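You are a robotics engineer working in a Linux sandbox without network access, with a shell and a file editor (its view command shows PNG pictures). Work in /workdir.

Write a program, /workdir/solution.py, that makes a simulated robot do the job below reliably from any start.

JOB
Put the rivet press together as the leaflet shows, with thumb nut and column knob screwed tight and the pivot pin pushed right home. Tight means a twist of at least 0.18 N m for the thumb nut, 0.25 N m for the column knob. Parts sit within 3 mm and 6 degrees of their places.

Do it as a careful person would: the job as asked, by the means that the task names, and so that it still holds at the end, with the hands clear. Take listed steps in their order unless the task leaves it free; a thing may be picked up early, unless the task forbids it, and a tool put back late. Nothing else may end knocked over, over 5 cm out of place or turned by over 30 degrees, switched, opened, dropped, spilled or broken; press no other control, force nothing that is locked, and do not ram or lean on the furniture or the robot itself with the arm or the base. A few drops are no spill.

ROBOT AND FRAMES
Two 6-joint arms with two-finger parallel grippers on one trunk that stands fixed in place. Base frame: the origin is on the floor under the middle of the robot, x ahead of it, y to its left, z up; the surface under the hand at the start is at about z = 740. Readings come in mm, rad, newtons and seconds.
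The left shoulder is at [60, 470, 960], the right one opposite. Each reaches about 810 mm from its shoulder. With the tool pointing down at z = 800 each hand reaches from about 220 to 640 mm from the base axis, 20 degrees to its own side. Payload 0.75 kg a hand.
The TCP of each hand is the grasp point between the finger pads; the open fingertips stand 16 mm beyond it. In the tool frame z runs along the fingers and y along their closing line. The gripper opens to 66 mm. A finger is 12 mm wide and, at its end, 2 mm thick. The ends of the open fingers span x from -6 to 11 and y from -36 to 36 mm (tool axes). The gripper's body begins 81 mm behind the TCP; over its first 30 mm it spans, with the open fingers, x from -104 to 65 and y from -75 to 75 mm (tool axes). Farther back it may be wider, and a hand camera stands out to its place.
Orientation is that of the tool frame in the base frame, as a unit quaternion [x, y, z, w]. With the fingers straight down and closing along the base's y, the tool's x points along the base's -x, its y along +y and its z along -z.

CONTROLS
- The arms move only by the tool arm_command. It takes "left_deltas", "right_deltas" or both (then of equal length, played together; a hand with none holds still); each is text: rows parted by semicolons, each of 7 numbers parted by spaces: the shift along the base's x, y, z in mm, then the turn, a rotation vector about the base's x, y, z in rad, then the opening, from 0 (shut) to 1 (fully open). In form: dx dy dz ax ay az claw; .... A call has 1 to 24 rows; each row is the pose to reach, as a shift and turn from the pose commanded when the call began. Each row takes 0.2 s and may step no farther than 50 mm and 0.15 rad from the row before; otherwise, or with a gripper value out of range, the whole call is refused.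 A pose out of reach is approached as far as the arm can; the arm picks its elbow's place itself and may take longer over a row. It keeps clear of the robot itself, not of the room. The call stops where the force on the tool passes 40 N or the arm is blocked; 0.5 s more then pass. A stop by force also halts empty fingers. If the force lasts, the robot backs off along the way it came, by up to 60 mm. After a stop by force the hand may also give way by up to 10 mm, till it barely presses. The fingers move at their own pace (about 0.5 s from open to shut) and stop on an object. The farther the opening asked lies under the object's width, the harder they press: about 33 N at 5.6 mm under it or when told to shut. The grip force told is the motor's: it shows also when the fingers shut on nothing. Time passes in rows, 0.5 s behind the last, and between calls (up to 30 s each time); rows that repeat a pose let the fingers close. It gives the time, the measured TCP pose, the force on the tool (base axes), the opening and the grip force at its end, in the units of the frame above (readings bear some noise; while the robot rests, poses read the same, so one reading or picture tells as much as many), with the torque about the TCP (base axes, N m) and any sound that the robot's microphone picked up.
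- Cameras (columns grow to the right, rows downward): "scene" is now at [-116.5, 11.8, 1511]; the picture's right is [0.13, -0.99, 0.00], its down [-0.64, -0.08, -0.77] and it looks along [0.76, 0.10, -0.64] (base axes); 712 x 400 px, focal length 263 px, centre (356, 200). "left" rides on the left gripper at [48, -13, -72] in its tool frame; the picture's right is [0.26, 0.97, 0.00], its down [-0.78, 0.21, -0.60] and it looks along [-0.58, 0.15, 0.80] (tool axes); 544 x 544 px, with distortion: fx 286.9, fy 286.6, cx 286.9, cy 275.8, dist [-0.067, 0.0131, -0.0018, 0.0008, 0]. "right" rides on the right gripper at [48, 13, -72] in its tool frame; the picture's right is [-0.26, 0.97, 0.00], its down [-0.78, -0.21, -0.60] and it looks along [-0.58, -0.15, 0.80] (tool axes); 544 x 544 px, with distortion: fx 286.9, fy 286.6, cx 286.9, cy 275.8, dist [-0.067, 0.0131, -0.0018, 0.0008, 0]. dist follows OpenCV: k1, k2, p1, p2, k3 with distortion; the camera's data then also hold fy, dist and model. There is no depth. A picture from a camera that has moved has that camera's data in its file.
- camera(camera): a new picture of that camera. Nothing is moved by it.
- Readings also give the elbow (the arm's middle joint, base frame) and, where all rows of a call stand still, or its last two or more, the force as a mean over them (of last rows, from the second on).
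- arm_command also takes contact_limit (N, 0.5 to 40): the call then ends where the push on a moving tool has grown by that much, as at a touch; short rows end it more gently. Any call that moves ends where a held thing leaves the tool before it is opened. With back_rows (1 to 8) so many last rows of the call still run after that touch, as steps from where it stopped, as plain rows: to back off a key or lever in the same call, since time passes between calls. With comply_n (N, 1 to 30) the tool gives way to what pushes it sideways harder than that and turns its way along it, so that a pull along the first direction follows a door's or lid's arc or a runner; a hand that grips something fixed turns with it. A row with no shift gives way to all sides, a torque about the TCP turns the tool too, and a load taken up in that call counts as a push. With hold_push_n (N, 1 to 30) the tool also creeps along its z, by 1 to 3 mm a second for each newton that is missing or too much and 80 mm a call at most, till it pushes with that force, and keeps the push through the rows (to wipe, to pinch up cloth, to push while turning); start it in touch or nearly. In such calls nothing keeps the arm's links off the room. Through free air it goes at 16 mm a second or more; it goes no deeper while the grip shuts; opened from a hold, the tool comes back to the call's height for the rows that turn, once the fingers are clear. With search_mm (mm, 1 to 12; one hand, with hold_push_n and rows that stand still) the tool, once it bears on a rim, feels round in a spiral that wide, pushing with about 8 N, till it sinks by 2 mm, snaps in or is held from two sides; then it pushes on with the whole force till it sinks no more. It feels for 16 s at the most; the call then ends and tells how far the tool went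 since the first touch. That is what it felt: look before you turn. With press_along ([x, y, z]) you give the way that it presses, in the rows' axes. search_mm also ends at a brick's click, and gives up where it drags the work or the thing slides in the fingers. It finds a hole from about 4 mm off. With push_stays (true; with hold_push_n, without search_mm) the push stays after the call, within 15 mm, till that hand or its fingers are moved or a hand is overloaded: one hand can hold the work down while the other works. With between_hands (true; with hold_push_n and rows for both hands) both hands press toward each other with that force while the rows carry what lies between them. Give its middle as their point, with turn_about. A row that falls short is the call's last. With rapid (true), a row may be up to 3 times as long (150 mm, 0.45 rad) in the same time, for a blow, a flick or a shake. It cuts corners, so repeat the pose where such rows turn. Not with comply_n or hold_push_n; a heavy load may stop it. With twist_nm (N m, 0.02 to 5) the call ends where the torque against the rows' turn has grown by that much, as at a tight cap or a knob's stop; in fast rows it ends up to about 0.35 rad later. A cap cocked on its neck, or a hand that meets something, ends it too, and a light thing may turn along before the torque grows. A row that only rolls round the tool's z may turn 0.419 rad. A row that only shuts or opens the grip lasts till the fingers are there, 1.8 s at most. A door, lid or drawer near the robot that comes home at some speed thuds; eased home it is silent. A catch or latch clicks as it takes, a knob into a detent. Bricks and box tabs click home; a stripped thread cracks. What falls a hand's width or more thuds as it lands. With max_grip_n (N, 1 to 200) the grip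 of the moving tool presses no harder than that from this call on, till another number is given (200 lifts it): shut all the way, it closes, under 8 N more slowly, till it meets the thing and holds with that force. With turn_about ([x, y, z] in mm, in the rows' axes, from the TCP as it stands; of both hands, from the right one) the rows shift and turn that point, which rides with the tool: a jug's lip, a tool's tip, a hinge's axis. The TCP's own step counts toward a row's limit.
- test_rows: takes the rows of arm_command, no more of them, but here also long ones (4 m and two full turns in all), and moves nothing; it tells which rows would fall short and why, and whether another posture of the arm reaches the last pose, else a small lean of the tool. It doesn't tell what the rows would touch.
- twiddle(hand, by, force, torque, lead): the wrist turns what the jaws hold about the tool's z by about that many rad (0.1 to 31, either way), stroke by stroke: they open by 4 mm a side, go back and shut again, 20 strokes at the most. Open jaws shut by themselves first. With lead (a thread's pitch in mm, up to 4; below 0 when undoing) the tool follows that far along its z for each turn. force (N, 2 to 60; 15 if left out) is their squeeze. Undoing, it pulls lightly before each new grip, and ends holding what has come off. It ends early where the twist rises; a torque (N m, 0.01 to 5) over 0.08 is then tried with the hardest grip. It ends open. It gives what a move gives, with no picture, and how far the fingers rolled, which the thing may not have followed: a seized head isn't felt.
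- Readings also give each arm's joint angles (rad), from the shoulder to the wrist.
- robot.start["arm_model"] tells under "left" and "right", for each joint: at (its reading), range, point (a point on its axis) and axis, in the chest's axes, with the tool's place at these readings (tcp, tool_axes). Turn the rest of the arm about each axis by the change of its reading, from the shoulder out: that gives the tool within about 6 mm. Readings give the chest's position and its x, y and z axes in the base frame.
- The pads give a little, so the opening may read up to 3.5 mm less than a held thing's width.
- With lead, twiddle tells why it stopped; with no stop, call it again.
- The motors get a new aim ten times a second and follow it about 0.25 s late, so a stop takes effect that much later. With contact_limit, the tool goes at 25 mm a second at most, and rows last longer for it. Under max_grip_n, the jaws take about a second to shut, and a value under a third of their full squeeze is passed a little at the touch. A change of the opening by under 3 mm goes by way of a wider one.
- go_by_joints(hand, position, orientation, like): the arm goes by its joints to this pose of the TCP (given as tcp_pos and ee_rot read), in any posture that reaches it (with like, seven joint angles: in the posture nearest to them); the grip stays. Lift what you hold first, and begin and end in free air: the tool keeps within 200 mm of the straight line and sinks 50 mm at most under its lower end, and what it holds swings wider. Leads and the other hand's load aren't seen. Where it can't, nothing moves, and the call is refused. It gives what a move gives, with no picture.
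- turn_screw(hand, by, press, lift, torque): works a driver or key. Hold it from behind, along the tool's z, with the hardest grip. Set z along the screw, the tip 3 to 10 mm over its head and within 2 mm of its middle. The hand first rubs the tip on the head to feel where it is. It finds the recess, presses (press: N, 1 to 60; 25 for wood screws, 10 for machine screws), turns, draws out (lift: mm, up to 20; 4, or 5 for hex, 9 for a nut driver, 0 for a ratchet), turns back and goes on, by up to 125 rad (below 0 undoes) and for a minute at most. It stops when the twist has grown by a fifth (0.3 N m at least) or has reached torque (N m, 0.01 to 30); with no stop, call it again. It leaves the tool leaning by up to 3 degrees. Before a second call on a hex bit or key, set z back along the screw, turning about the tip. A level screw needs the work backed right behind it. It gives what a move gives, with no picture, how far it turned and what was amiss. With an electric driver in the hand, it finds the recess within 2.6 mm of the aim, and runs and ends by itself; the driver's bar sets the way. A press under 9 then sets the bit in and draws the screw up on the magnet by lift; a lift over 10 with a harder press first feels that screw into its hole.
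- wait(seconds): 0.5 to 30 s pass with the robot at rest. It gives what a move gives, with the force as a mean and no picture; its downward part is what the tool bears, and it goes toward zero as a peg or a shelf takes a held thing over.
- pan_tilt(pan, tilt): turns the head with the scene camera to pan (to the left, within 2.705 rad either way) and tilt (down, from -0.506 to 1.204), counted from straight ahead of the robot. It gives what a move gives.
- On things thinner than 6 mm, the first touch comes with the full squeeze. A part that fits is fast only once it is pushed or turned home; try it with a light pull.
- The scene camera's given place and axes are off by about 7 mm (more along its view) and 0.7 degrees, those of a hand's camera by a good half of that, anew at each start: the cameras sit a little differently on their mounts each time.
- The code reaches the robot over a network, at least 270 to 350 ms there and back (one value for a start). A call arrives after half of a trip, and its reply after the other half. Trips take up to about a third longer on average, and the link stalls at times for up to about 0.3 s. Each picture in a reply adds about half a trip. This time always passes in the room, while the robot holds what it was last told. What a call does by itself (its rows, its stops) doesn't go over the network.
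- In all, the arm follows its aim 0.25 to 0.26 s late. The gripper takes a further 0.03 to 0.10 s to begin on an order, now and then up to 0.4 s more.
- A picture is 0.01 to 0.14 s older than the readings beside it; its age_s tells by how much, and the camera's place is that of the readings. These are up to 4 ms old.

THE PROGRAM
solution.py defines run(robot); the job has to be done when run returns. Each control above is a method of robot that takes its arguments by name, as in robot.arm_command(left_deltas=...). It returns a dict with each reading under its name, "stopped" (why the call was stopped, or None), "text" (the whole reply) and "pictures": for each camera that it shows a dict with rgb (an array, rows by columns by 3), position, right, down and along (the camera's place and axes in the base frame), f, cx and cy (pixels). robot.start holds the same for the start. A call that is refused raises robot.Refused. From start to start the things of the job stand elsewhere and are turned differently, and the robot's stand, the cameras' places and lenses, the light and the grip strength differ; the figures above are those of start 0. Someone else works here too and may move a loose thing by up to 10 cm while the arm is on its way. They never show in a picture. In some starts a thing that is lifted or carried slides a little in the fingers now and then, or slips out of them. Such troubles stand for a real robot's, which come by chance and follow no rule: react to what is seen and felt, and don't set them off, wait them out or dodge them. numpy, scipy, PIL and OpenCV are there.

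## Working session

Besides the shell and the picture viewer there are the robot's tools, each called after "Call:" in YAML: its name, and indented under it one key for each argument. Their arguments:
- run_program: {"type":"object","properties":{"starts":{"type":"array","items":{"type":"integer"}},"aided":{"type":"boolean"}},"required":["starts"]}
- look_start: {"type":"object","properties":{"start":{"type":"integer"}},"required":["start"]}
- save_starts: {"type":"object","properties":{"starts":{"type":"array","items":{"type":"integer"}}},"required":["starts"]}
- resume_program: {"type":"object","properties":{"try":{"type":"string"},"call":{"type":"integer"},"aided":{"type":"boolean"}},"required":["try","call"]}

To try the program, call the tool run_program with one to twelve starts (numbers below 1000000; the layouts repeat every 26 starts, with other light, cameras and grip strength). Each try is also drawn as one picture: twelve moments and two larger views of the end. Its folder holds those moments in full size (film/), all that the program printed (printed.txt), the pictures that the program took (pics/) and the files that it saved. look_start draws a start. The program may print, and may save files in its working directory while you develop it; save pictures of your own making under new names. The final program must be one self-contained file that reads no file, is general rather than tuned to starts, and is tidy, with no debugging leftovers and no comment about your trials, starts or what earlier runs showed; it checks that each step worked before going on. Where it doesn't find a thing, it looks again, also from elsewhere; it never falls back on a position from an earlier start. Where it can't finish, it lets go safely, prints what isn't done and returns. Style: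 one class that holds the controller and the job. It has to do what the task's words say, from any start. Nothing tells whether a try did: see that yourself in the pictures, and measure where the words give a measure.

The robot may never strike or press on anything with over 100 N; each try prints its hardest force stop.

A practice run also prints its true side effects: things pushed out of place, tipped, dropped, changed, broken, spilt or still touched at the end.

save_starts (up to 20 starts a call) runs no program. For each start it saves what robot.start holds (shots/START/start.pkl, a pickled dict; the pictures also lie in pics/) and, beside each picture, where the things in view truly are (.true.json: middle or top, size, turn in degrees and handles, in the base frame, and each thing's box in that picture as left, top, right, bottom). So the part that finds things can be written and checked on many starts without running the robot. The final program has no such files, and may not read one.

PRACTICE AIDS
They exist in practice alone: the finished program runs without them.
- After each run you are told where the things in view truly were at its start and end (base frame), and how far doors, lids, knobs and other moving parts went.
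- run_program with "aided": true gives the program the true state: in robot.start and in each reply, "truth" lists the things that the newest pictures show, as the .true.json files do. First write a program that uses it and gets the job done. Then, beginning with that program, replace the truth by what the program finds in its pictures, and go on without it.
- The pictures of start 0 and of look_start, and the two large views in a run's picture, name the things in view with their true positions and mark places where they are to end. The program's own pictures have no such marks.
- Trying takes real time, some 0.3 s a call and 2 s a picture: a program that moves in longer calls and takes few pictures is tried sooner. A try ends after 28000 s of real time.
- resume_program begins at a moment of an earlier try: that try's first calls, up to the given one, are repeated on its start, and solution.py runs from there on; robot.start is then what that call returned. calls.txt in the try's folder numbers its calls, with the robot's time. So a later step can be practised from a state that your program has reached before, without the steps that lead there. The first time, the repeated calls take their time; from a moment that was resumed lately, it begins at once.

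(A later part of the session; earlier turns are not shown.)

```bash
cd /workdir; mkdir -p tools; cat > tools/truths.py <<'E'
import json,glob,sys
from collections import defaultdict
T=defaultdict(dict)
for s in range(26):
    for f in glob.glob(f'shots/{s}/pics/*.true.json'):
        for t in json.load(open(f))['things']:
            T[t['name']][s]=t
for n in T:
    print('==',n)
    for s in sorted(T[n]):
        t=T[n][s]
        print(s,t['centre'],t['size'],'yaw',t['yaw'],'tilt',t['tilt'],t['foot_top_z'],{k:v for k,v in t.items() if k not in('name','centre','size','yaw','tilt','foot_top_z','box')} or '')
E
python3 tools/truths.py
```

```text
== press foot
0 [558.0, 46.0, 805.0] [120.0, 180.0, 130.0] yaw -87.0 tilt 0 [740.0, 870.0] 
1 [569.0, 80.0, 805.0] [120.0, 180.0, 130.0] yaw 155.0 tilt 0 [740.0, 870.0] 
2 [473.0, -70.0, 805.0] [120.0, 180.0, 130.0] yaw -70.0 tilt 0 [740.0, 870.0] 
3 [569.0, 11.0, 805.0] [120.0, 180.0, 130.0] yaw -85.0 tilt 0 [740.0, 870.0] 
4 [502.0, 128.0, 805.0] [120.0, 180.0, 130.0] yaw 125.0 tilt 0 [740.0, 870.0] 
5 [443.0, -4.0, 805.0] [120.0, 180.0, 130.0] yaw -4.0 tilt 0 [740.0, 870.0] 
6 [598.0, 55.0, 805.0] [120.0, 180.0, 130.0] yaw -88.0 tilt 0 [740.0, 870.0] 
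7 [578.0, -91.0, 805.0] [120.0, 180.0, 130.0] yaw -98.0 tilt 0 [740.0, 870.0] 
8 [580.0, -76.0, 805.0] [120.0, 180.0, 130.0] yaw -94.0 tilt 0 [740.0, 870.0] 
9 [425.0, -41.0, 805.0] [120.0, 180.0, 130.0] yaw 86.0 tilt 0 [740.0, 870.0] 
10 [392.0, 72.0, 805.0] [120.0, 180.0, 130.0] yaw -117.0 tilt 0 [740.0, 870.0] 
11 [583.0, 70.0, 805.0] [120.0, 180.0, 130.0] yaw -4.0 tilt 0 [740.0, 870.0] 
12 [557.0, -23.0, 805.0] [120.0, 180.0, 130.0] yaw -92.0 tilt 0 [740.0, 870.0] 
13 [426.0, -37.0, 805.0] [120.0, 180.0, 130.0] yaw -77.0 tilt 0 [740.0, 870.0] 
14 [475.0, 62.0, 805.0] [120.0, 180.0, 130.0] yaw -80.0 tilt 0 [740.0, 870.0] 
15 [566.0, 66.0, 805.0] [120.0, 180.0, 130.0] yaw -115.0 tilt 0 [740.0, 870.0] 
16 [503.0, 45.0, 805.0] [120.0, 180.0, 130.0] yaw -88.0 tilt 0 [740.0, 870.0] 
17 [580.0, 40.0, 805.0] [120.0, 180.0, 130.0] yaw -91.0 tilt 0 [740.0, 870.0] 
18 [554.0, -2.0, 805.0] [120.0, 180.0, 130.0] yaw -98.0 tilt 0 [740.0, 870.0] 
19 [540.0, -10.0, 805.0] [120.0, 180.0, 130.0] yaw -74.0 tilt 0 [740.0, 870.0] 
20 [403.0, 186.0, 805.0] [120.0, 180.0, 130.0] yaw -8.0 tilt 0 [740.0, 870.0] 
21 [577.0, -9.0, 805.0] [120.0, 180.0, 130.0] yaw -85.0 tilt 0 [740.0, 870.0] 
22 [541.0, 86.0, 805.0] [120.0, 180.0, 130.0] yaw -83.0 tilt 0 [740.0, 870.0] 
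23 [571.0, -13.0, 805.0] [120.0, 180.0, 130.0] yaw -96.0 tilt 0 [740.0, 870.0] 
24 [467.0, 185.0, 805.0] [120.0, 180.0, 130.0] yaw 74.0 tilt 0 [740.0, 870.0] 
25 [579.0, -31.0, 805.0] [120.0, 180.0, 130.0] yaw -166.0 tilt 0 [740.0, 870.0] 
== brass die
0 [551.0, 183.0, 763.0] [22.0, 22.0, 28.0] yaw -145.0 tilt 0 [749.0, 777.0] 
1 [450.0, 354.0, 763.0] [22.0, 22.0, 28.0] yaw -60.0 tilt 0 [749.0, 777.0] 
2 [493.0, 76.0, 763.0] [22.0, 22.0, 28.0] yaw 78.0 tilt 0 [749.0, 777.0] 
3 [397.0, 121.0, 754.0] [22.0, 22.0, 28.0] yaw 65.0 tilt 0 [740.0, 768.0] 
4 [560.0, 354.0, 763.0] [22.0, 22.0, 28.0] yaw 125.0 tilt 0 [749.0, 777.0] 
5 [684.0, 323.0, 754.0] [22.0, 22.0, 28.0] yaw -135.0 tilt 0 [740.0, 768.0] 
6 [440.0, 40.0, 754.0] [22.0, 22.0, 28.0] yaw -23.0 tilt 0 [740.0, 768.0] 
7 [400.0, -53.0, 754.0] [22.0, 22.0, 28.0] yaw -69.0 tilt 0 [740.0, 768.0] 
8 [458.0, 339.0, 754.0] [22.0, 22.0, 28.0] yaw 145.0 tilt 0 [740.0, 768.0] 
9 [528.0, 136.0, 763.0] [22.0, 22.0, 28.0] yaw -122.0 tilt 0 [749.0, 777.0] 
10 [408.0, 409.0, 754.0] [22.0, 22.0, 28.0] yaw 76.0 tilt 0 [740.0, 768.0] 
11 [387.0, 441.0, 754.0] [22.0, 22.0, 28.0] yaw -68.0 tilt 0 [740.0, 768.0] 
12 [601.0, 90.0, 754.0] [22.0, 22.0, 28.0] yaw -20.0 tilt 0 [740.0, 768.0] 
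13 [541.0, 138.0, 763.0] [22.0, 22.0, 28.0] yaw -162.0 tilt 0 [749.0, 777.0] 
14 [527.0, 461.0, 754.0] [22.0, 22.0, 28.0] yaw 4.0 tilt 0 [740.0, 768.0] 
15 [549.0, 514.0, 754.0] [22.0, 22.0, 28.0] yaw -158.0 tilt 0 [740.0, 768.0] 
16 [344.0, 105.0, 754.0] [22.0, 22.0, 28.0] yaw -37.0 tilt 0 [740.0, 768.0] 
17 [427.0, 65.0, 754.0] [22.0, 22.0, 28.0] yaw -14.0 tilt 0 [740.0, 768.0] 
18 [524.0, 346.0, 763.0] [22.0, 22.0, 28.0] yaw 176.0 tilt 0 [749.0, 777.0] 
19 [547.0, 144.0, 763.0] [22.0, 22.0, 28.0] yaw 1.0 tilt 0 [749.0, 777.0] 
20 [636.0, 491.0, 763.0] [22.0, 22.0, 28.0] yaw -97.0 tilt 0 [749.0, 777.0] 
21 [428.0, 394.0, 754.0] [22.0, 22.0, 28.0] yaw -180.0 tilt 0 [740.0, 768.0] 
22 [377.0, 12.0, 754.0] [22.0, 22.0, 28.0] yaw 179.0 tilt 0 [740.0, 768.0] 
23 [463.0, 99.0, 754.0] [22.0, 22.0, 28.0] yaw -26.0 tilt 0 [740.0, 768.0] 
24 [433.0, 545.0, 754.0] [22.0, 22.0, 28.0] yaw 137.0 tilt 0 [740.0, 768.0] 
25 [401.0, -115.0, 754.0] [22.0, 22.0, 28.0] yaw -146.0 tilt 0 [740.0, 768.0] 
== edge guide
0 [412.0, 189.0, 755.0] [106.0, 28.0, 32.0] yaw 169.0 tilt 90 [738.0, 772.0] 
1 [384.0, 425.0, 761.0] [106.0, 28.0, 32.0] yaw 5.0 tilt 5 [740.0, 781.0] 
2 [413.0, 253.0, 763.0] [106.0, 28.0, 32.0] yaw 37.0 tilt 8 [740.0, 786.0] 
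3 [402.0, 335.0, 756.0] [106.0, 28.0, 32.0] yaw 47.0 tilt 0 [740.0, 772.0] 
4 [475.0, 360.0, 756.0] [106.0, 28.0, 32.0] yaw -90.0 tilt 0 [740.0, 772.0] 
5 [525.0, 367.0, 763.0] [106.0, 28.0, 32.0] yaw -106.0 tilt 8 [740.0, 787.0] 
6 [474.0, 483.0, 762.0] [106.0, 28.0, 32.0] yaw 89.0 tilt 6 [740.0, 784.0] 
7 [556.0, 191.0, 765.0] [106.0, 28.0, 32.0] yaw 91.0 tilt 0 [749.0, 781.0] 
8 [443.0, 228.0, 766.0] [106.0, 28.0, 32.0] yaw -141.0 tilt 13 [739.0, 793.0] 
9 [419.0, 222.0, 762.0] [106.0, 28.0, 32.0] yaw -55.0 tilt 9 [739.0, 784.0] 
10 [383.0, 278.0, 756.0] [106.0, 28.0, 32.0] yaw -150.0 tilt 0 [740.0, 772.0] 
11 [534.0, 330.0, 765.0] [106.0, 28.0, 32.0] yaw -140.0 tilt 0 [749.0, 781.0] 
12 [380.0, 162.0, 756.0] [106.0, 28.0, 32.0] yaw 5.0 tilt 0 [740.0, 772.0] 
13 [559.0, 342.0, 765.0] [106.0, 28.0, 32.0] yaw 12.0 tilt 0 [749.0, 781.0] 
14 [508.0, 353.0, 771.0] [106.0, 28.0, 32.0] yaw -37.0 tilt 7 [749.0, 792.0] 
15 [593.0, 208.0, 765.0] [106.0, 28.0, 32.0] yaw 158.0 tilt 0 [749.0, 781.0] 
16 [379.0, 226.0, 756.0] [106.0, 28.0, 32.0] yaw 35.0 tilt 0 [740.0, 772.0] 
17 [534.0, 230.0, 769.0] [106.0, 28.0, 32.0] yaw 83.0 tilt 22 [749.0, 789.0] 
18 [499.0, 261.0, 770.0] [106.0, 28.0, 32.0] yaw 107.0 tilt 15 [748.0, 793.0] 
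19 [394.0, 347.0, 756.0] [106.0, 28.0, 32.0] yaw -141.0 tilt 0 [740.0, 772.0] 
20 [548.0, 238.0, 756.0] [106.0, 28.0, 32.0] yaw -80.0 tilt 0 [740.0, 772.0] 
21 [502.0, 370.0, 763.0] [106.0, 28.0, 32.0] yaw -132.0 tilt 9 [739.0, 786.0] 
22 [447.0, 363.0, 765.0] [106.0, 28.0, 32.0] yaw -87.0 tilt 0 [749.0, 781.0] 
23 [641.0, 177.0, 765.0] [106.0, 28.0, 32.0] yaw -88.0 tilt 0 [749.0, 781.0] 
24 [394.0, 346.0, 756.0] [106.0, 28.0, 32.0] yaw 40.0 tilt 0 [740.0, 772.0] 
25 [452.0, 266.0, 767.0] [106.0, 28.0, 32.0] yaw -151.0 tilt 14 [739.0, 795.0] 
== column spacer
0 [681.0, 329.0, 758.0] [36.0, 36.0, 64.0] yaw 10.0 tilt 90 [740.0, 776.0] 
1 [394.0, 213.0, 772.0] [36.0, 36.0, 64.0] yaw -93.0 tilt 0 [740.0, 804.0] 
2 [564.0, 135.0, 781.0] [36.0, 36.0, 64.0] yaw 79.0 tilt 0 [749.0, 813.0] 
3 [700.0, 259.0, 772.0] [36.0, 36.0, 64.0] yaw -13.0 tilt 0 [740.0, 804.0] 
4 [626.0, 500.0, 781.0] [36.0, 36.0, 64.0] yaw -113.0 tilt 0 [749.0, 813.0] 
5 [554.0, 262.0, 781.0] [36.0, 36.0, 64.0] yaw -126.0 tilt 0 [749.0, 813.0] 
6 [671.0, 230.0, 776.0] [36.0, 36.0, 64.0] yaw 109.0 tilt 16 [740.0, 811.0] 
7 [619.0, 266.0, 781.0] [36.0, 36.0, 64.0] yaw 8.0 tilt 0 [749.0, 813.0] 
8 [597.0, 359.0, 758.0] [36.0, 36.0, 64.0] yaw 63.0 tilt 90 [740.0, 776.0] 
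9 [566.0, 411.0, 772.0] [36.0, 36.0, 64.0] yaw 104.0 tilt 0 [740.0, 804.0] 
10 [467.0, 459.0, 781.0] [36.0, 36.0, 64.0] yaw -45.0 tilt 0 [749.0, 813.0] 
11 [429.0, 151.0, 772.0] [36.0, 36.0, 64.0] yaw 98.0 tilt 0 [740.0, 804.0] 
12 [401.0, 4.0, 772.0] [36.0, 36.0, 64.0] yaw 142.0 tilt 0 [740.0, 804.0] 
13 [385.0, 141.0, 758.0] [36.0, 36.0, 64.0] yaw 172.0 tilt 90 [740.0, 776.0] 
14 [626.0, 110.0, 772.0] [36.0, 36.0, 64.0] yaw -46.0 tilt 0 [740.0, 804.0] 
15 [476.0, 316.0, 781.0] [36.0, 36.0, 64.0] yaw 100.0 tilt 0 [749.0, 813.0] 
16 [500.0, 261.0, 781.0] [36.0, 36.0, 64.0] yaw -78.0 tilt 0 [749.0, 813.0] 
17 [700.0, 402.0, 758.0] [36.0, 36.0, 64.0] yaw 9.0 tilt 90 [740.0, 776.0] 
18 [454.0, 114.0, 781.0] [36.0, 36.0, 64.0] yaw 22.0 tilt 0 [749.0, 813.0] 
19 [627.0, 296.0, 781.0] [36.0, 36.0, 64.0] yaw -59.0 tilt 0 [749.0, 813.0] 
20 [385.0, 537.0, 758.0] [36.0, 36.0, 64.0] yaw -144.0 tilt 90 [740.0, 776.0] 
21 [409.0, 102.0, 772.0] [36.0, 36.0, 64.0] yaw -89.0 tilt 0 [740.0, 804.0] 
22 [326.0, 252.0, 772.0] [36.0, 36.0, 64.0] yaw 104.0 tilt 0 [740.0, 804.0] 
23 [325.0, 256.0, 772.0] [36.0, 36.0, 64.0] yaw 119.0 tilt 0 [740.0, 804.0] 
24 [639.0, 442.0, 781.0] [36.0, 36.0, 64.0] yaw 176.0 tilt 0 [749.0, 813.0] 
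25 [348.0, 19.0, 772.0] [36.0, 36.0, 64.0] yaw -116.0 tilt 0 [740.0, 804.0] 
== press head
0 [443.0, -82.0, 792.0] [36.0, 146.0, 87.0] yaw -112.0 tilt 11 [740.0, 843.0] 
1 [363.0, -103.0, 758.0] [36.0, 146.0, 87.0] yaw -179.0 tilt 90 [740.0, 776.0] 
2 [545.0, -235.0, 793.0] [36.0, 146.0, 87.0] yaw -90.0 tilt 0 [749.0, 836.0] 
3 [604.0, -200.0, 793.0] [36.0, 146.0, 87.0] yaw -95.0 tilt 0 [749.0, 836.0] 
4 [677.0, 141.0, 784.0] [36.0, 146.0, 87.0] yaw 5.0 tilt 0 [740.0, 827.0] 
5 [551.0, -165.0, 793.0] [36.0, 146.0, 87.0] yaw -93.0 tilt 0 [749.0, 836.0] 
6 [550.0, -55.0, 793.0] [36.0, 146.0, 87.0] yaw 100.0 tilt 0 [749.0, 836.0] 
7 [579.0, -206.0, 793.0] [36.0, 146.0, 87.0] yaw -94.0 tilt 0 [749.0, 836.0] 
8 [453.0, -169.0, 784.0] [36.0, 146.0, 87.0] yaw -90.0 tilt 0 [740.0, 827.0] 
9 [371.0, -302.0, 784.0] [36.0, 146.0, 87.0] yaw -151.0 tilt 0 [740.0, 827.0] 
10 [607.0, 81.0, 784.0] [36.0, 146.0, 87.0] yaw -12.0 tilt 0 [740.0, 827.0] 
11 [354.0, -34.0, 784.0] [36.0, 146.0, 87.0] yaw 11.0 tilt 0 [740.0, 827.0] 
12 [563.0, -159.0, 793.0] [36.0, 146.0, 87.0] yaw 104.0 tilt 0 [749.0, 836.0] 
13 [584.0, -183.0, 793.0] [36.0, 146.0, 87.0] yaw -70.0 tilt 0 [749.0, 836.0] 
14 [324.0, -111.0, 784.0] [36.0, 146.0, 87.0] yaw 29.0 tilt 0 [740.0, 827.0] 
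15 [520.0, -89.0, 793.0] [36.0, 146.0, 87.0] yaw -99.0 tilt 0 [749.0, 836.0] 
16 [534.0, -90.0, 793.0] [36.0, 146.0, 87.0] yaw -97.0 tilt 0 [749.0, 836.0] 
17 [609.0, -122.0, 793.0] [36.0, 146.0, 87.0] yaw -74.0 tilt 0 [749.0, 836.0] 
18 [626.0, -452.0, 784.0] [36.0, 146.0, 87.0] yaw 106.0 tilt 0 [740.0, 827.0] 
19 [506.0, -165.0, 793.0] [36.0, 146.0, 87.0] yaw 71.0 tilt 0 [749.0, 836.0] 
20 [324.0, -19.0, 784.0] [36.0, 146.0, 87.0] yaw -19.0 tilt 0 [740.0, 827.0] 
21 [416.0, -118.0, 784.0] [36.0, 146.0, 87.0] yaw -84.0 tilt 0 [740.0, 827.0] 
22 [521.0, 9.0, 777.0] [36.0, 146.0, 87.0] yaw 82.0 tilt 61 [740.0, 813.0] 
23 [757.0, -341.0, 784.0] [36.0, 146.0, 87.0] yaw -180.0 tilt 0 [740.0, 827.0] 
24 [545.0, 15.0, 793.0] [36.0, 146.0, 87.0] yaw -90.0 tilt 0 [749.0, 836.0] 
25 [545.0, -185.0, 793.0] [36.0, 146.0, 87.0] yaw -90.0 tilt 0 [749.0, 836.0] 
== return spring
0 [715.0, -203.0, 753.0] [22.0, 22.0, 27.0] yaw -27.0 tilt 0 [740.0, 767.0] 
1 [356.0, 140.0, 753.0] [22.0, 22.0, 27.0] yaw -16.0 tilt 0 [740.0, 767.0] 
2 [676.0, -240.0, 753.0] [22.0, 22.0, 27.0] yaw 166.0 tilt 0 [740.0, 767.0] 
3 [482.0, -113.0, 753.0] [22.0, 22.0, 27.0] yaw -16.0 tilt 0 [740.0, 767.0] 
4 [648.0, -41.0, 762.0] [22.0, 22.0, 27.0] yaw -8.0 tilt 0 [749.0, 776.0] 
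5 [610.0, -313.0, 762.0] [22.0, 22.0, 27.0] yaw 9.0 tilt 0 [749.0, 776.0] 
6 [582.0, -344.0, 753.0] [22.0, 22.0, 27.0] yaw 170.0 tilt 0 [740.0, 767.0] 
7 [629.0, -304.0, 762.0] [22.0, 22.0, 27.0] yaw 161.0 tilt 0 [749.0, 776.0] 
8 [445.0, -121.0, 753.0] [22.0, 22.0, 27.0] yaw 59.0 tilt 0 [740.0, 767.0] 
9 [612.0, -58.0, 753.0] [22.0, 22.0, 27.0] yaw 75.0 tilt 0 [740.0, 767.0] 
10 [543.0, -99.0, 762.0] [22.0, 22.0, 27.0] yaw 127.0 tilt 0 [749.0, 776.0] 
11 [342.0, -141.0, 753.0] [22.0, 22.0, 27.0] yaw 171.0 tilt 0 [740.0, 767.0] 
12 [371.0, -184.0, 753.0] [22.0, 22.0, 27.0] yaw -33.0 tilt 0 [740.0, 767.0] 
13 [395.0, -265.0, 753.0] [22.0, 22.0, 27.0] yaw -178.0 tilt 0 [740.0, 767.0] 
14 [554.0, -51.0, 753.0] [22.0, 22.0, 27.0] yaw -105.0 tilt 0 [740.0, 767.0] 
15 [698.0, -222.0, 753.0] [22.0, 22.0, 27.0] yaw -91.0 tilt 0 [740.0, 767.0] 
16 [439.0, 151.0, 753.0] [22.0, 22.0, 27.0] yaw -6.0 tilt 0 [740.0, 767.0] 
17 [410.0, 0.0, 753.0] [22.0, 22.0, 27.0] yaw -63.0 tilt 0 [740.0, 767.0] 
18 [528.0, -106.0, 753.0] [22.0, 22.0, 27.0] yaw -60.0 tilt 0 [740.0, 767.0] 
19 [513.0, -290.0, 762.0] [22.0, 22.0, 27.0] yaw 175.0 tilt 0 [749.0, 776.0] 
20 [579.0, 141.0, 753.0] [22.0, 22.0, 27.0] yaw -9.0 tilt 0 [740.0, 767.0] 
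21 [377.0, -262.0, 753.0] [22.0, 22.0, 27.0] yaw -141.0 tilt 0 [740.0, 767.0] 
22 [538.0, -289.0, 762.0] [22.0, 22.0, 27.0] yaw -157.0 tilt 0 [749.0, 776.0] 
23 [500.0, -395.0, 762.0] [22.0, 22.0, 27.0] yaw -174.0 tilt 0 [749.0, 776.0] 
24 [395.0, -96.0, 753.0] [22.0, 22.0, 27.0] yaw -144.0 tilt 0 [740.0, 767.0] 
25 [438.0, 60.0, 753.0] [22.0, 22.0, 27.0] yaw 13.0 tilt 0 [740.0, 767.0] 
== press ram
0 [611.0, -353.0, 785.0] [25.0, 25.0, 90.0] yaw -24.0 tilt 0 [740.0, 830.0] 
1 [633.0, -380.0, 785.0] [25.0, 25.0, 90.0] yaw -123.0 tilt 0 [740.0, 830.0] 
2 [433.0, -187.0, 785.0] [25.0, 25.0, 90.0] yaw 3.0 tilt 0 [740.0, 830.0] 
3 [422.0, -62.0, 785.0] [25.0, 25.0, 90.0] yaw 74.0 tilt 0 [740.0, 830.0] 
4 [397.0, -34.0, 785.0] [25.0, 25.0, 90.0] yaw 82.0 tilt 0 [740.0, 830.0] 
5 [400.0, -171.0, 785.0] [25.0, 25.0, 90.0] yaw -167.0 tilt 0 [740.0, 830.0] 
6 [535.0, -364.0, 785.0] [25.0, 25.0, 90.0] yaw -163.0 tilt 0 [740.0, 830.0] 
7 [404.0, -145.0, 785.0] [25.0, 25.0, 90.0] yaw -46.0 tilt 0 [740.0, 830.0] 
8 [492.0, -249.0, 794.0] [25.0, 25.0, 90.0] yaw 130.0 tilt 0 [749.0, 839.0] 
9 [672.0, -319.0, 785.0] [25.0, 25.0, 90.0] yaw 137.0 tilt 0 [740.0, 830.0] 
10 [496.0, -362.0, 785.0] [25.0, 25.0, 90.0] yaw -4.0 tilt 0 [740.0, 830.0] 
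11 [622.0, -98.0, 794.0] [25.0, 25.0, 90.0] yaw 127.0 tilt 0 [749.0, 839.0] 
12 [419.0, -81.0, 785.0] [25.0, 25.0, 90.0] yaw 148.0 tilt 0 [740.0, 830.0] 
13 [699.0, -351.0, 785.0] [25.0, 25.0, 90.0] yaw 169.0 tilt 0 [740.0, 830.0] 
14 [483.0, -334.0, 794.0] [25.0, 25.0, 90.0] yaw -78.0 tilt 0 [749.0, 839.0] 
15 [552.0, -344.0, 785.0] [25.0, 25.0, 90.0] yaw -83.0 tilt 0 [740.0, 830.0] 
16 [549.0, -147.0, 794.0] [25.0, 25.0, 90.0] yaw 5.0 tilt 0 [749.0, 839.0] 
17 [336.0, -214.0, 785.0] [25.0, 25.0, 90.0] yaw -44.0 tilt 0 [740.0, 830.0] 
18 [661.0, -122.0, 785.0] [25.0, 25.0, 90.0] yaw 148.0 tilt 0 [740.0, 830.0] 
19 [381.0, -247.0, 785.0] [25.0, 25.0, 90.0] yaw 46.0 tilt 0 [740.0, 830.0] 
20 [650.0, 143.0, 785.0] [25.0, 25.0, 90.0] yaw 76.0 tilt 0 [740.0, 830.0] 
21 [407.0, 14.0, 785.0] [25.0, 25.0, 90.0] yaw -80.0 tilt 0 [740.0, 830.0] 
22 [555.0, -164.0, 794.0] [25.0, 25.0, 90.0] yaw 45.0 tilt 0 [749.0, 839.0] 
23 [435.0, 21.0, 785.0] [25.0, 25.0, 90.0] yaw 4.0 tilt 0 [740.0, 830.0] 
24 [612.0, 108.0, 785.0] [25.0, 25.0, 90.0] yaw -109.0 tilt 0 [740.0, 830.0] 
25 [634.0, -294.0, 794.0] [25.0, 25.0, 90.0] yaw -1.0 tilt 0 [749.0, 839.0] 
== press lever
0 [539.0, -287.0, 785.0] [18.0, 164.0, 73.0] yaw -87.0 tilt 0 [749.0, 822.0] 
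1 [543.0, -245.0, 785.0] [18.0, 164.0, 73.0] yaw -90.0 tilt 0 [749.0, 822.0] 
2 [543.0, -395.0, 785.0] [18.0, 164.0, 73.0] yaw -90.0 tilt 0 [749.0, 822.0] 
3 [543.0, -357.0, 785.0] [18.0, 164.0, 73.0] yaw -87.0 tilt 0 [749.0, 822.0] 
4 [593.0, -195.0, 785.0] [18.0, 164.0, 73.0] yaw -90.0 tilt 0 [749.0, 822.0] 
5 [549.0, -360.0, 785.0] [18.0, 164.0, 73.0] yaw -89.0 tilt 0 [749.0, 822.0] 
6 [543.0, -245.0, 785.0] [18.0, 164.0, 73.0] yaw -90.0 tilt 0 [749.0, 822.0] 
7 [537.0, -395.0, 785.0] [18.0, 164.0, 73.0] yaw -90.0 tilt 0 [749.0, 822.0] 
8 [535.0, -404.0, 785.0] [18.0, 164.0, 73.0] yaw -93.0 tilt 0 [749.0, 822.0] 
9 [543.0, -345.0, 785.0] [18.0, 164.0, 73.0] yaw -90.0 tilt 0 [749.0, 822.0] 
10 [543.0, -245.0, 785.0] [18.0, 164.0, 73.0] yaw -90.0 tilt 0 [749.0, 822.0] 
11 [543.0, -245.0, 785.0] [18.0, 164.0, 73.0] yaw -90.0 tilt 0 [749.0, 822.0] 
12 [536.0, -351.0, 785.0] [18.0, 164.0, 73.0] yaw -91.0 tilt 0 [749.0, 822.0] 
13 [543.0, -345.0, 785.0] [18.0, 164.0, 73.0] yaw -90.0 tilt 0 [749.0, 822.0] 
14 [543.0, -295.0, 785.0] [18.0, 164.0, 73.0] yaw -90.0 tilt 0 [749.0, 822.0] 
15 [543.0, -245.0, 785.0] [18.0, 164.0, 73.0] yaw -90.0 tilt 0 [749.0, 822.0] 
16 [512.0, -249.0, 785.0] [18.0, 164.0, 73.0] yaw -97.0 tilt 0 [749.0, 822.0] 
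17 [546.0, -299.0, 785.0] [18.0, 164.0, 73.0] yaw -88.0 tilt 0 [749.0, 822.0] 
18 [543.0, -345.0, 785.0] [18.0, 164.0, 73.0] yaw -90.0 tilt 0 [749.0, 822.0] 
19 [543.0, -345.0, 785.0] [18.0, 164.0, 73.0] yaw -90.0 tilt 0 [749.0, 822.0] 
20 [543.0, -145.0, 785.0] [18.0, 164.0, 73.0] yaw -90.0 tilt 0 [749.0, 822.0] 
21 [535.0, -354.0, 785.0] [18.0, 164.0, 73.0] yaw -95.0 tilt 0 [749.0, 822.0] 
22 [524.0, -244.0, 785.0] [18.0, 164.0, 73.0] yaw -99.0 tilt 0 [749.0, 822.0] 
23 [535.0, -338.0, 785.0] [18.0, 164.0, 73.0] yaw -79.0 tilt 0 [749.0, 822.0] 
24 [543.0, -145.0, 785.0] [18.0, 164.0, 73.0] yaw -90.0 tilt 0 [749.0, 822.0] 
25 [543.0, -345.0, 785.0] [18.0, 164.0, 73.0] yaw -90.0 tilt 0 [749.0, 822.0] 
== pivot pin
0 [469.0, -205.0, 765.0] [18.0, 18.0, 54.0] yaw 165.0 tilt 90 [756.0, 774.0] 
1 [478.0, -159.0, 765.0] [18.0, 18.0, 54.0] yaw 158.0 tilt 90 [756.0, 774.0] 
2 [478.0, -309.0, 765.0] [18.0, 18.0, 54.0] yaw 160.0 tilt 90 [756.0, 774.0] 
3 [473.0, -275.0, 765.0] [18.0, 18.0, 54.0] yaw 165.0 tilt 90 [756.0, 774.0] 
4 [528.0, -109.0, 765.0] [18.0, 18.0, 54.0] yaw 156.0 tilt 90 [756.0, 774.0] 
5 [482.0, -275.0, 765.0] [18.0, 18.0, 54.0] yaw 163.0 tilt 90 [756.0, 774.0] 
6 [478.0, -159.0, 765.0] [18.0, 18.0, 54.0] yaw 162.0 tilt 90 [756.0, 774.0] 
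7 [472.0, -309.0, 765.0] [18.0, 18.0, 54.0] yaw 163.0 tilt 90 [756.0, 774.0] 
8 [474.0, -314.0, 765.0] [18.0, 18.0, 54.0] yaw 156.0 tilt 90 [756.0, 774.0] 
9 [478.0, -259.0, 765.0] [18.0, 18.0, 54.0] yaw 156.0 tilt 90 [756.0, 774.0] 
10 [478.0, -159.0, 765.0] [18.0, 18.0, 54.0] yaw 156.0 tilt 90 [756.0, 774.0] 
11 [478.0, -159.0, 765.0] [18.0, 18.0, 54.0] yaw 158.0 tilt 90 [756.0, 774.0] 
12 [472.0, -264.0, 765.0] [18.0, 18.0, 54.0] yaw 162.0 tilt 90 [756.0, 774.0] 
13 [478.0, -259.0, 765.0] [18.0, 18.0, 54.0] yaw 161.0 tilt 90 [756.0, 774.0] 
14 [478.0, -209.0, 765.0] [18.0, 18.0, 54.0] yaw 154.0 tilt 90 [756.0, 774.0] 
15 [478.0, -159.0, 765.0] [18.0, 18.0, 54.0] yaw 159.0 tilt 90 [756.0, 774.0] 
16 [459.0, -155.0, 765.0] [18.0, 18.0, 54.0] yaw 153.0 tilt 90 [756.0, 774.0] 
17 [477.0, -216.0, 765.0] [18.0, 18.0, 54.0] yaw 165.0 tilt 90 [756.0, 774.0] 
18 [478.0, -259.0, 765.0] [18.0, 18.0, 54.0] yaw 156.0 tilt 90 [756.0, 774.0] 
19 [478.0, -259.0, 765.0] [18.0, 18.0, 54.0] yaw 160.0 tilt 90 [756.0, 774.0] 
20 [478.0, -59.0, 765.0] [18.0, 18.0, 54.0] yaw 156.0 tilt 90 [756.0, 774.0] 
21 [478.0, -262.0, 765.0] [18.0, 18.0, 54.0] yaw 151.0 tilt 90 [756.0, 774.0] 
22 [474.0, -149.0, 765.0] [18.0, 18.0, 54.0] yaw 148.0 tilt 90 [756.0, 774.0] 
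23 [454.0, -266.0, 765.0] [18.0, 18.0, 54.0] yaw 167.0 tilt 90 [756.0, 774.0] 
24 [478.0, -59.0, 765.0] [18.0, 18.0, 54.0] yaw 160.0 tilt 90 [756.0, 774.0] 
25 [478.0, -259.0, 765.0] [18.0, 18.0, 54.0] yaw 160.0 tilt 90 [756.0, 774.0] 
== thumb nut
0 [523.0, 348.0, 767.0] [27.0, 27.0, 36.0] yaw -97.0 tilt 0 [749.0, 785.0] 
1 [517.0, 307.0, 767.0] [27.0, 27.0, 36.0] yaw 77.0 tilt 0 [749.0, 785.0] 
2 [508.0, 159.0, 767.0] [27.0, 27.0, 36.0] yaw -170.0 tilt 0 [749.0, 785.0] 
3 [507.0, 132.0, 767.0] [27.0, 27.0, 36.0] yaw 176.0 tilt 0 [749.0, 785.0] 
4 [635.0, 362.0, 767.0] [27.0, 27.0, 36.0] yaw 168.0 tilt 0 [749.0, 785.0] 
5 [616.0, 6.0, 758.0] [27.0, 27.0, 36.0] yaw 104.0 tilt 0 [740.0, 776.0] 
6 [546.0, 316.0, 767.0] [27.0, 27.0, 36.0] yaw -130.0 tilt 0 [749.0, 785.0] 
7 [613.0, 19.0, 758.0] [27.0, 27.0, 36.0] yaw -74.0 tilt 0 [740.0, 776.0] 
8 [510.0, 26.0, 758.0] [27.0, 27.0, 36.0] yaw 134.0 tilt 0 [740.0, 776.0] 
9 [560.0, 231.0, 767.0] [27.0, 27.0, 36.0] yaw -15.0 tilt 0 [749.0, 785.0] 
10 [512.0, 250.0, 767.0] [27.0, 27.0, 36.0] yaw 138.0 tilt 0 [749.0, 785.0] 
11 [607.0, 234.0, 767.0] [27.0, 27.0, 36.0] yaw 170.0 tilt 0 [749.0, 785.0] 
12 [512.0, 109.0, 767.0] [27.0, 27.0, 36.0] yaw -139.0 tilt 0 [749.0, 785.0] 
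13 [524.0, 77.0, 758.0] [27.0, 27.0, 36.0] yaw 33.0 tilt 0 [740.0, 776.0] 
14 [599.0, 315.0, 767.0] [27.0, 27.0, 36.0] yaw -115.0 tilt 0 [749.0, 785.0] 
15 [545.0, 389.0, 767.0] [27.0, 27.0, 36.0] yaw -163.0 tilt 0 [749.0, 785.0] 
16 [583.0, 170.0, 758.0] [27.0, 27.0, 36.0] yaw -59.0 tilt 0 [740.0, 776.0] 
17 [561.0, 137.0, 758.0] [27.0, 27.0, 36.0] yaw 107.0 tilt 0 [740.0, 776.0] 
18 [560.0, 145.0, 767.0] [27.0, 27.0, 36.0] yaw -91.0 tilt 0 [749.0, 785.0] 
19 [553.0, 283.0, 767.0] [27.0, 27.0, 36.0] yaw 18.0 tilt 0 [749.0, 785.0] 
20 [561.0, 359.0, 767.0] [27.0, 27.0, 36.0] yaw 45.0 tilt 0 [749.0, 785.0] 
21 [531.0, 110.0, 767.0] [27.0, 27.0, 36.0] yaw 82.0 tilt 0 [749.0, 785.0] 
22 [565.0, 344.0, 767.0] [27.0, 27.0, 36.0] yaw 25.0 tilt 0 [749.0, 785.0] 
23 [546.0, 140.0, 767.0] [27.0, 27.0, 36.0] yaw 43.0 tilt 0 [749.0, 785.0] 
24 [524.0, 248.0, 758.0] [27.0, 27.0, 36.0] yaw -91.0 tilt 180 [740.0, 776.0] 
25 [546.0, 183.0, 767.0] [27.0, 27.0, 36.0] yaw -91.0 tilt 0 [749.0, 785.0] 
== column knob
0 [557.0, 286.0, 764.0] [38.0, 38.0, 30.0] yaw 172.0 tilt 0 [749.0, 779.0] 
1 [678.0, 343.0, 758.0] [38.0, 38.0, 30.0] yaw 95.0 tilt 90 [731.0, 785.0] 
2 [664.0, 123.0, 755.0] [38.0, 38.0, 30.0] yaw 120.0 tilt 0 [740.0, 770.0] 
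3 [673.0, 134.0, 758.0] [38.0, 38.0, 30.0] yaw -137.0 tilt 75 [732.0, 784.0] 
4 [667.0, 273.0, 764.0] [38.0, 38.0, 30.0] yaw -85.0 tilt 0 [749.0, 779.0] 
5 [625.0, 90.0, 759.0] [38.0, 38.0, 30.0] yaw 23.0 tilt 21 [736.0, 782.0] 
6 [588.0, 208.0, 764.0] [38.0, 38.0, 30.0] yaw 14.0 tilt 0 [749.0, 779.0] 
7 [642.0, 134.0, 764.0] [38.0, 38.0, 30.0] yaw 79.0 tilt 0 [749.0, 779.0] 
8 [590.0, 27.0, 755.0] [38.0, 38.0, 30.0] yaw 89.0 tilt 0 [740.0, 770.0] 
9 [614.0, 128.0, 764.0] [38.0, 38.0, 30.0] yaw 127.0 tilt 0 [749.0, 779.0] 
10 [569.0, 365.0, 764.0] [38.0, 38.0, 30.0] yaw 52.0 tilt 0 [749.0, 779.0] 
11 [671.0, 309.0, 755.0] [38.0, 38.0, 30.0] yaw 40.0 tilt 0 [740.0, 770.0] 
12 [575.0, 241.0, 764.0] [38.0, 38.0, 30.0] yaw 81.0 tilt 0 [749.0, 779.0] 
13 [630.0, 216.0, 764.0] [38.0, 38.0, 30.0] yaw 103.0 tilt 0 [749.0, 779.0] 
14 [637.0, 195.0, 764.0] [38.0, 38.0, 30.0] yaw 17.0 tilt 0 [749.0, 779.0] 
15 [675.0, 363.0, 755.0] [38.0, 38.0, 30.0] yaw 170.0 tilt 0 [740.0, 770.0] 
16 [647.0, 154.0, 755.0] [38.0, 38.0, 30.0] yaw 48.0 tilt 0 [740.0, 770.0] 
17 [624.0, 296.0, 764.0] [38.0, 38.0, 30.0] yaw 48.0 tilt 0 [749.0, 779.0] 
18 [594.0, 277.0, 764.0] [38.0, 38.0, 30.0] yaw -27.0 tilt 0 [749.0, 779.0] 
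19 [663.0, 177.0, 759.0] [38.0, 38.0, 30.0] yaw -98.0 tilt 74 [731.0, 786.0] 
20 [663.0, 222.0, 755.0] [38.0, 38.0, 30.0] yaw 82.0 tilt 0 [740.0, 770.0] 
21 [617.0, 233.0, 764.0] [38.0, 38.0, 30.0] yaw 143.0 tilt 0 [749.0, 779.0] 
22 [660.0, 252.0, 755.0] [38.0, 38.0, 30.0] yaw 7.0 tilt 0 [740.0, 770.0] 
23 [559.0, 231.0, 764.0] [38.0, 38.0, 30.0] yaw -31.0 tilt 0 [749.0, 779.0] 
24 [615.0, 348.0, 764.0] [38.0, 38.0, 30.0] yaw -127.0 tilt 0 [749.0, 779.0] 
25 [581.0, 111.0, 764.0] [38.0, 38.0, 30.0] yaw -71.0 tilt 0 [749.0, 779.0] 
== die board
0 [543.0, 280.0, 750.0] [250.0, 200.0, 21.0] yaw -90.0 tilt 0 [740.0, 761.0] 
1 [536.0, 341.0, 750.0] [250.0, 200.0, 21.0] yaw -90.0 tilt 0 [740.0, 761.0] 
2 [530.0, 179.0, 750.0] [250.0, 200.0, 21.0] yaw -90.0 tilt 0 [740.0, 761.0] 
3 [543.0, 230.0, 750.0] [250.0, 200.0, 21.0] yaw -90.0 tilt 0 [740.0, 761.0] 
4 [593.0, 380.0, 750.0] [250.0, 200.0, 21.0] yaw -90.0 tilt 0 [740.0, 761.0] 
5 [543.0, 230.0, 750.0] [250.0, 200.0, 21.0] yaw -90.0 tilt 0 [740.0, 761.0] 
6 [543.0, 330.0, 750.0] [250.0, 200.0, 21.0] yaw -90.0 tilt 0 [740.0, 761.0] 
8 [543.0, 180.0, 750.0] [250.0, 200.0, 21.0] yaw -90.0 tilt 0 [740.0, 761.0] 
9 [543.0, 230.0, 750.0] [250.0, 200.0, 21.0] yaw -90.0 tilt 0 [740.0, 761.0] 
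10 [554.0, 352.0, 750.0] [250.0, 200.0, 21.0] yaw -91.0 tilt 0 [740.0, 761.0] 
11 [530.0, 330.0, 750.0] [250.0, 200.0, 21.0] yaw -86.0 tilt 0 [740.0, 761.0] 
12 [543.0, 230.0, 750.0] [250.0, 200.0, 21.0] yaw -90.0 tilt 0 [740.0, 761.0] 
13 [543.0, 230.0, 750.0] [250.0, 200.0, 21.0] yaw -90.0 tilt 0 [740.0, 761.0] 
14 [543.0, 280.0, 750.0] [250.0, 200.0, 21.0] yaw -90.0 tilt 0 [740.0, 761.0] 
15 [543.0, 330.0, 750.0] [250.0, 200.0, 21.0] yaw -90.0 tilt 0 [740.0, 761.0] 
16 [567.0, 355.0, 750.0] [250.0, 200.0, 21.0] yaw -89.0 tilt 0 [740.0, 761.0] 
17 [543.0, 280.0, 750.0] [250.0, 200.0, 21.0] yaw -90.0 tilt 0 [740.0, 761.0] 
18 [543.0, 230.0, 750.0] [250.0, 200.0, 21.0] yaw -90.0 tilt 0 [740.0, 761.0] 
20 [548.0, 453.0, 750.0] [250.0, 200.0, 21.0] yaw -85.0 tilt 0 [740.0, 761.0] 
21 [543.0, 230.0, 750.0] [250.0, 200.0, 21.0] yaw -90.0 tilt 0 [740.0, 761.0] 
22 [543.0, 330.0, 750.0] [250.0, 200.0, 21.0] yaw -90.0 tilt 0 [740.0, 761.0] 
23 [545.0, 234.0, 750.0] [250.0, 200.0, 21.0] yaw -88.0 tilt 0 [740.0, 761.0] 
24 [543.0, 430.0, 750.0] [250.0, 200.0, 21.0] yaw -90.0 tilt 0 [740.0, 761.0] 
25 [547.0, 233.0, 750.0] [250.0, 200.0, 21.0] yaw -91.0 tilt 0 [740.0, 761.0] 
== ram board
1 [543.0, -170.0, 759.0] [250.0, 200.0, 39.0] yaw -90.0 tilt 0 [740.0, 779.0] 
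2 [543.0, -320.0, 759.0] [250.0, 200.0, 39.0] yaw -90.0 tilt 0 [740.0, 779.0] 
4 [593.0, -120.0, 759.0] [250.0, 200.0, 39.0] yaw -90.0 tilt 0 [740.0, 779.0] 
5 [548.0, -285.0, 759.0] [250.0, 200.0, 39.0] yaw -89.0 tilt 0 [740.0, 779.0] 
6 [543.0, -170.0, 759.0] [250.0, 200.0, 39.0] yaw -90.0 tilt 0 [740.0, 779.0] 
7 [537.0, -320.0, 759.0] [250.0, 200.0, 39.0] yaw -90.0 tilt 0 [740.0, 779.0] 
8 [539.0, -329.0, 759.0] [250.0, 200.0, 39.0] yaw -93.0 tilt 0 [740.0, 779.0] 
9 [543.0, -270.0, 759.0] [250.0, 200.0, 39.0] yaw -90.0 tilt 0 [740.0, 779.0] 
10 [543.0, -170.0, 759.0] [250.0, 200.0, 39.0] yaw -90.0 tilt 0 [740.0, 779.0] 
11 [543.0, -170.0, 759.0] [250.0, 200.0, 39.0] yaw -90.0 tilt 0 [740.0, 779.0] 
12 [537.0, -276.0, 759.0] [250.0, 200.0, 39.0] yaw -91.0 tilt 0 [740.0, 779.0] 
14 [543.0, -220.0, 759.0] [250.0, 200.0, 39.0] yaw -90.0 tilt 0 [740.0, 779.0] 
16 [522.0, -174.0, 759.0] [250.0, 200.0, 39.0] yaw -97.0 tilt 0 [740.0, 779.0] 
17 [542.0, -224.0, 759.0] [250.0, 200.0, 39.0] yaw -88.0 tilt 0 [740.0, 779.0] 
18 [543.0, -270.0, 759.0] [250.0, 200.0, 39.0] yaw -90.0 tilt 0 [740.0, 779.0] 
19 [543.0, -270.0, 759.0] [250.0, 200.0, 39.0] yaw -90.0 tilt 0 [740.0, 779.0] 
20 [543.0, -70.0, 759.0] [250.0, 200.0, 39.0] yaw -90.0 tilt 0 [740.0, 779.0] 
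22 [536.0, -170.0, 759.0] [250.0, 200.0, 39.0] yaw -99.0 tilt 0 [740.0, 779.0] 
24 [543.0, -70.0, 759.0] [250.0, 200.0, 39.0] yaw -90.0 tilt 0 [740.0, 779.0] 
== navy mesh sampleTraceback (most recent call last):
  File "/workdir/tools/truths.py", line 12, in <module>
    print(s,t['centre'],t['size'],'yaw',t['yaw'],'tilt',t['tilt'],t['foot_top_z'],{k:v for k,v in t.items() if k not in('name','centre','size','yaw','tilt','foot_top_z','box')} or '')
                        ~^^^^^^^^
KeyError: 'size'
```

```bash
cd /workdir; cat > tools/sheet.py <<'E'
import sys,cv2,numpy as np
def sheet(files,out,cols,scale=1,crop=None,rot=False,labels=None):
    ims=[]
    for i,f in enumerate(files):
        im=cv2.imread(f) if isinstance(f,str) else f.copy()
        if crop: im=im[crop[1]:crop[3],crop[0]:crop[2]]
        if rot: im=im[::-1,::-1]
        im=cv2.resize(im,None,fx=scale,fy=scale,interpolation=cv2.INTER_CUBIC if scale>=1 else cv2.INTER_AREA)
        cv2.putText(im,str(labels[i]) if labels else (f[-28:] if isinstance(f,str) else str(i)),(3,14),0,0.45,(0,255,255),1)
        ims.append(im)
    h=max(i.shape[0] for i in ims);w=max(i.shape[1] for i in ims)
    rows=(len(ims)+cols-1)//cols
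    S=np.zeros((rows*h,cols*w,3),np.uint8)
    for i,im in enumerate(ims): S[i//cols*h:i//cols*h+im.shape[0],i%cols*w:i%cols*w+im.shape[1]]=im
    cv2.imwrite(out,S)
E
mkdir -p v; python3 -c "
import sys;sys.path.insert(0,'tools')
from sheet import *
import pickle
def g(s): return pickle.load(open(f'shots/{s}/start.pkl','rb'))['pictures']['scene']['rgb'][:,:,::-1]
sheet([g(s) for s in range(0,12)],'v/a.png',3,0.9,labels=list(range(12)))
"
python3 - <<'E'
import json,glob,pickle
seen=set()
for s in range(26):
    d=pickle.load(open(f'/workdir/shots/{s}/start.pkl','rb'))
    print(s,d['left_tcp_pos'],d['right_tcp_pos'],d['chest position'],d['chest axes'][0],d['head pan, tilt'],d['pictures']['scene']['f'],d['pictures']['left']['f'],d['pictures']['right']['f'])
    for f in glob.glob(f'/workdir/shots/{s}/pics/*.true.json'):
        for t in json.load(open(f))['things']:
            if 'size' not in t and t['name'] not in seen: seen.add(t['name']);print('   ',t)
E
```

```text
0 [334.7, 114.7, 993.4] [317.0, -724.5, 974.0] [-0.1, -0.0, 959.9] [1.0, 0.0, 0.0] [0.129, 0.698] 263.1 286.9 286.9
1 [313.7, 164.8, 1052.2] [332.4, -123.0, 1051.6] [0.1, 0.1, 959.8] [1.0, 0.0004, 0.0] [-0.019, 0.764] 246.6 286.9 286.9
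2 [344.2, 83.4, 1011.4] [352.6, -225.5, 1065.8] [-0.2, 0.0, 959.9] [1.0, 0.0, 0.0] [-0.049, 0.822] 326.5 286.9 286.9
3 [331.3, 125.4, 1020.8] [270.0, -104.4, 1072.2] [-0.1, -0.1, 959.9] [1.0, 0.0, 0.0] [0.091, 0.895] 250.6 286.9 286.9
4 [373.3, 327.8, 1091.5] [350.0, -49.8, 963.7] [-0.1, 0.1, 960.1] [1.0, 0.0, 0.0] [0.422, 0.668] 256.7 286.9 286.9
5 [323.7, 143.0, 1025.7] [388.3, -154.2, 964.3] [-0.0, -0.1, 959.9] [1.0, 0.0, 0.0] [0.162, 0.918] 298.8 286.9 286.9
6 [366.4, 202.1, 1002.6] [336.0, -112.4, 1027.1] [0.1, -0.1, 960.0] [1.0, 0.0, 0.0] [0.141, 0.66] 239.5 286.9 286.9
7 [355.9, 676.6, 952.8] [310.8, -170.1, 1071.1] [-0.1, -0.1, 960.1] [1.0, 0.0, 0.0] [-0.065, 0.833] 266.6 286.9 286.9
    {'name': 'navy mesh sample', 'centre': [259.0, 655.0, 757.0], 'corners': [[116.0, 654.0, 749.0], [250.0, 475.0, 744.0], [387.0, 590.0, 752.0], [247.0, 798.0, 742.0]], 'top_z': 804.0, 'box': [74, 250, 189, 310]}
    {'name': 'beige mesh sample', 'centre': [538.0, 659.0, 756.0], 'corners': [[394.0, 796.0, 742.0], [532.0, 478.0, 742.0], [665.0, 592.0, 753.0], [543.0, 795.0, 745.0]], 'top_z': 803.0, 'box': [106, 189, 217, 254]}
8 [277.0, 86.9, 1055.7] [365.1, -204.5, 1018.4] [-0.2, 0.1, 959.9] [1.0, 0.0004, 0.0] [0.113, 0.803] 276.2 286.9 286.9
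9 [275.9, 91.0, 1053.8] [444.6, -281.7, 987.2] [0.1, -0.0, 959.9] [1.0, 0.0, 0.0] [0.002, 0.709] 275.5 286.9 286.9
10 [396.1, 232.2, 1005.1] [335.7, -113.0, 1002.2] [-0.2, -0.0, 959.9] [1.0, 0.0, 0.0] [0.173, 0.925] 322.2 286.9 286.9
11 [372.1, 191.5, 1010.2] [346.3, -73.6, 1020.2] [0.1, -0.0, 960.1] [1.0, 0.0004, 0.0] [0.377, 0.88] 281.8 286.9 286.9
12 [325.3, 140.7, 1020.1] [318.3, -155.7, 1031.0] [0.1, 0.1, 959.9] [1.0, 0.0, 0.0] [-0.269, 0.747] 277.5 286.9 286.9
13 [280.0, 76.2, 1075.6] [303.0, -737.9, 980.6] [-0.1, -0.1, 960.0] [1.0, 0.0, 0.0] [0.099, 0.819] 270.6 286.9 286.9
14 [384.3, 164.3, 987.9] [324.7, -140.9, 1026.3] [-0.0, 0.1, 960.0] [1.0, 0.0, 0.0] [0.148, 0.866] 267.8 286.9 286.9
15 [369.4, 196.2, 1021.7] [333.3, -711.5, 1061.1] [-0.0, -0.2, 960.1] [1.0, 0.0, 0.0] [0.037, 0.967] 275.9 286.9 286.9
16 [317.2, 157.7, 1029.7] [336.7, -109.5, 1039.3] [-0.1, 0.1, 960.1] [1.0, 0.0, 0.0] [-0.108, 1.021] 302.4 286.9 286.9
17 [371.0, 193.5, 1000.5] [368.2, -197.8, 994.0] [-0.2, 0.0, 960.2] [1.0, 0.0, 0.0] [0.293, 0.897] 288.0 286.9 286.9
18 [335.0, 113.0, 997.0] [415.7, -237.0, 1003.2] [-0.1, -0.2, 960.1] [1.0, 0.0, 0.0] [0.01, 0.641] 273.0 286.9 286.9
19 [339.9, 704.3, 1070.4] [331.9, -123.9, 1042.8] [-0.1, 0.1, 960.0] [1.0, 0.0, 0.0] [-0.066, 0.696] 316.5 286.9 286.9
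20 [398.9, 336.2, 1050.3] [343.9, -83.3, 996.9] [-0.1, 0.2, 959.9] [1.0, 0.0, 0.0] [0.499, 0.812] 267.5 286.9 286.9
21 [312.2, 167.5, 1076.6] [271.6, -101.7, 1061.1] [-0.1, -0.1, 960.0] [1.0, 0.0, 0.0] [0.047, 0.923] 254.7 286.9 286.9
22 [311.2, 169.9, 1071.3] [331.3, -125.1, 1051.3] [0.0, -0.1, 960.0] [1.0, 0.0004, 0.0] [0.335, 0.672] 252.1 286.9 286.9
23 [324.7, 143.1, 1008.2] [263.2, -122.1, 1087.7] [0.0, -0.1, 960.0] [1.0, 0.0, 0.0] [0.152, 0.826] 274.7 286.9 286.9
24 [397.5, 277.2, 1050.1] [349.9, -52.0, 996.4] [0.1, -0.0, 960.0] [1.0, 0.0, 0.0] [0.419, 0.716] 269.2 286.9 286.9
25 [344.1, 83.0, 1015.0] [296.9, -745.6, 1033.0] [0.1, 0.0, 959.9] [1.0, 0.0, 0.0] [0.147, 0.846] 249.3 286.9 286.9
```

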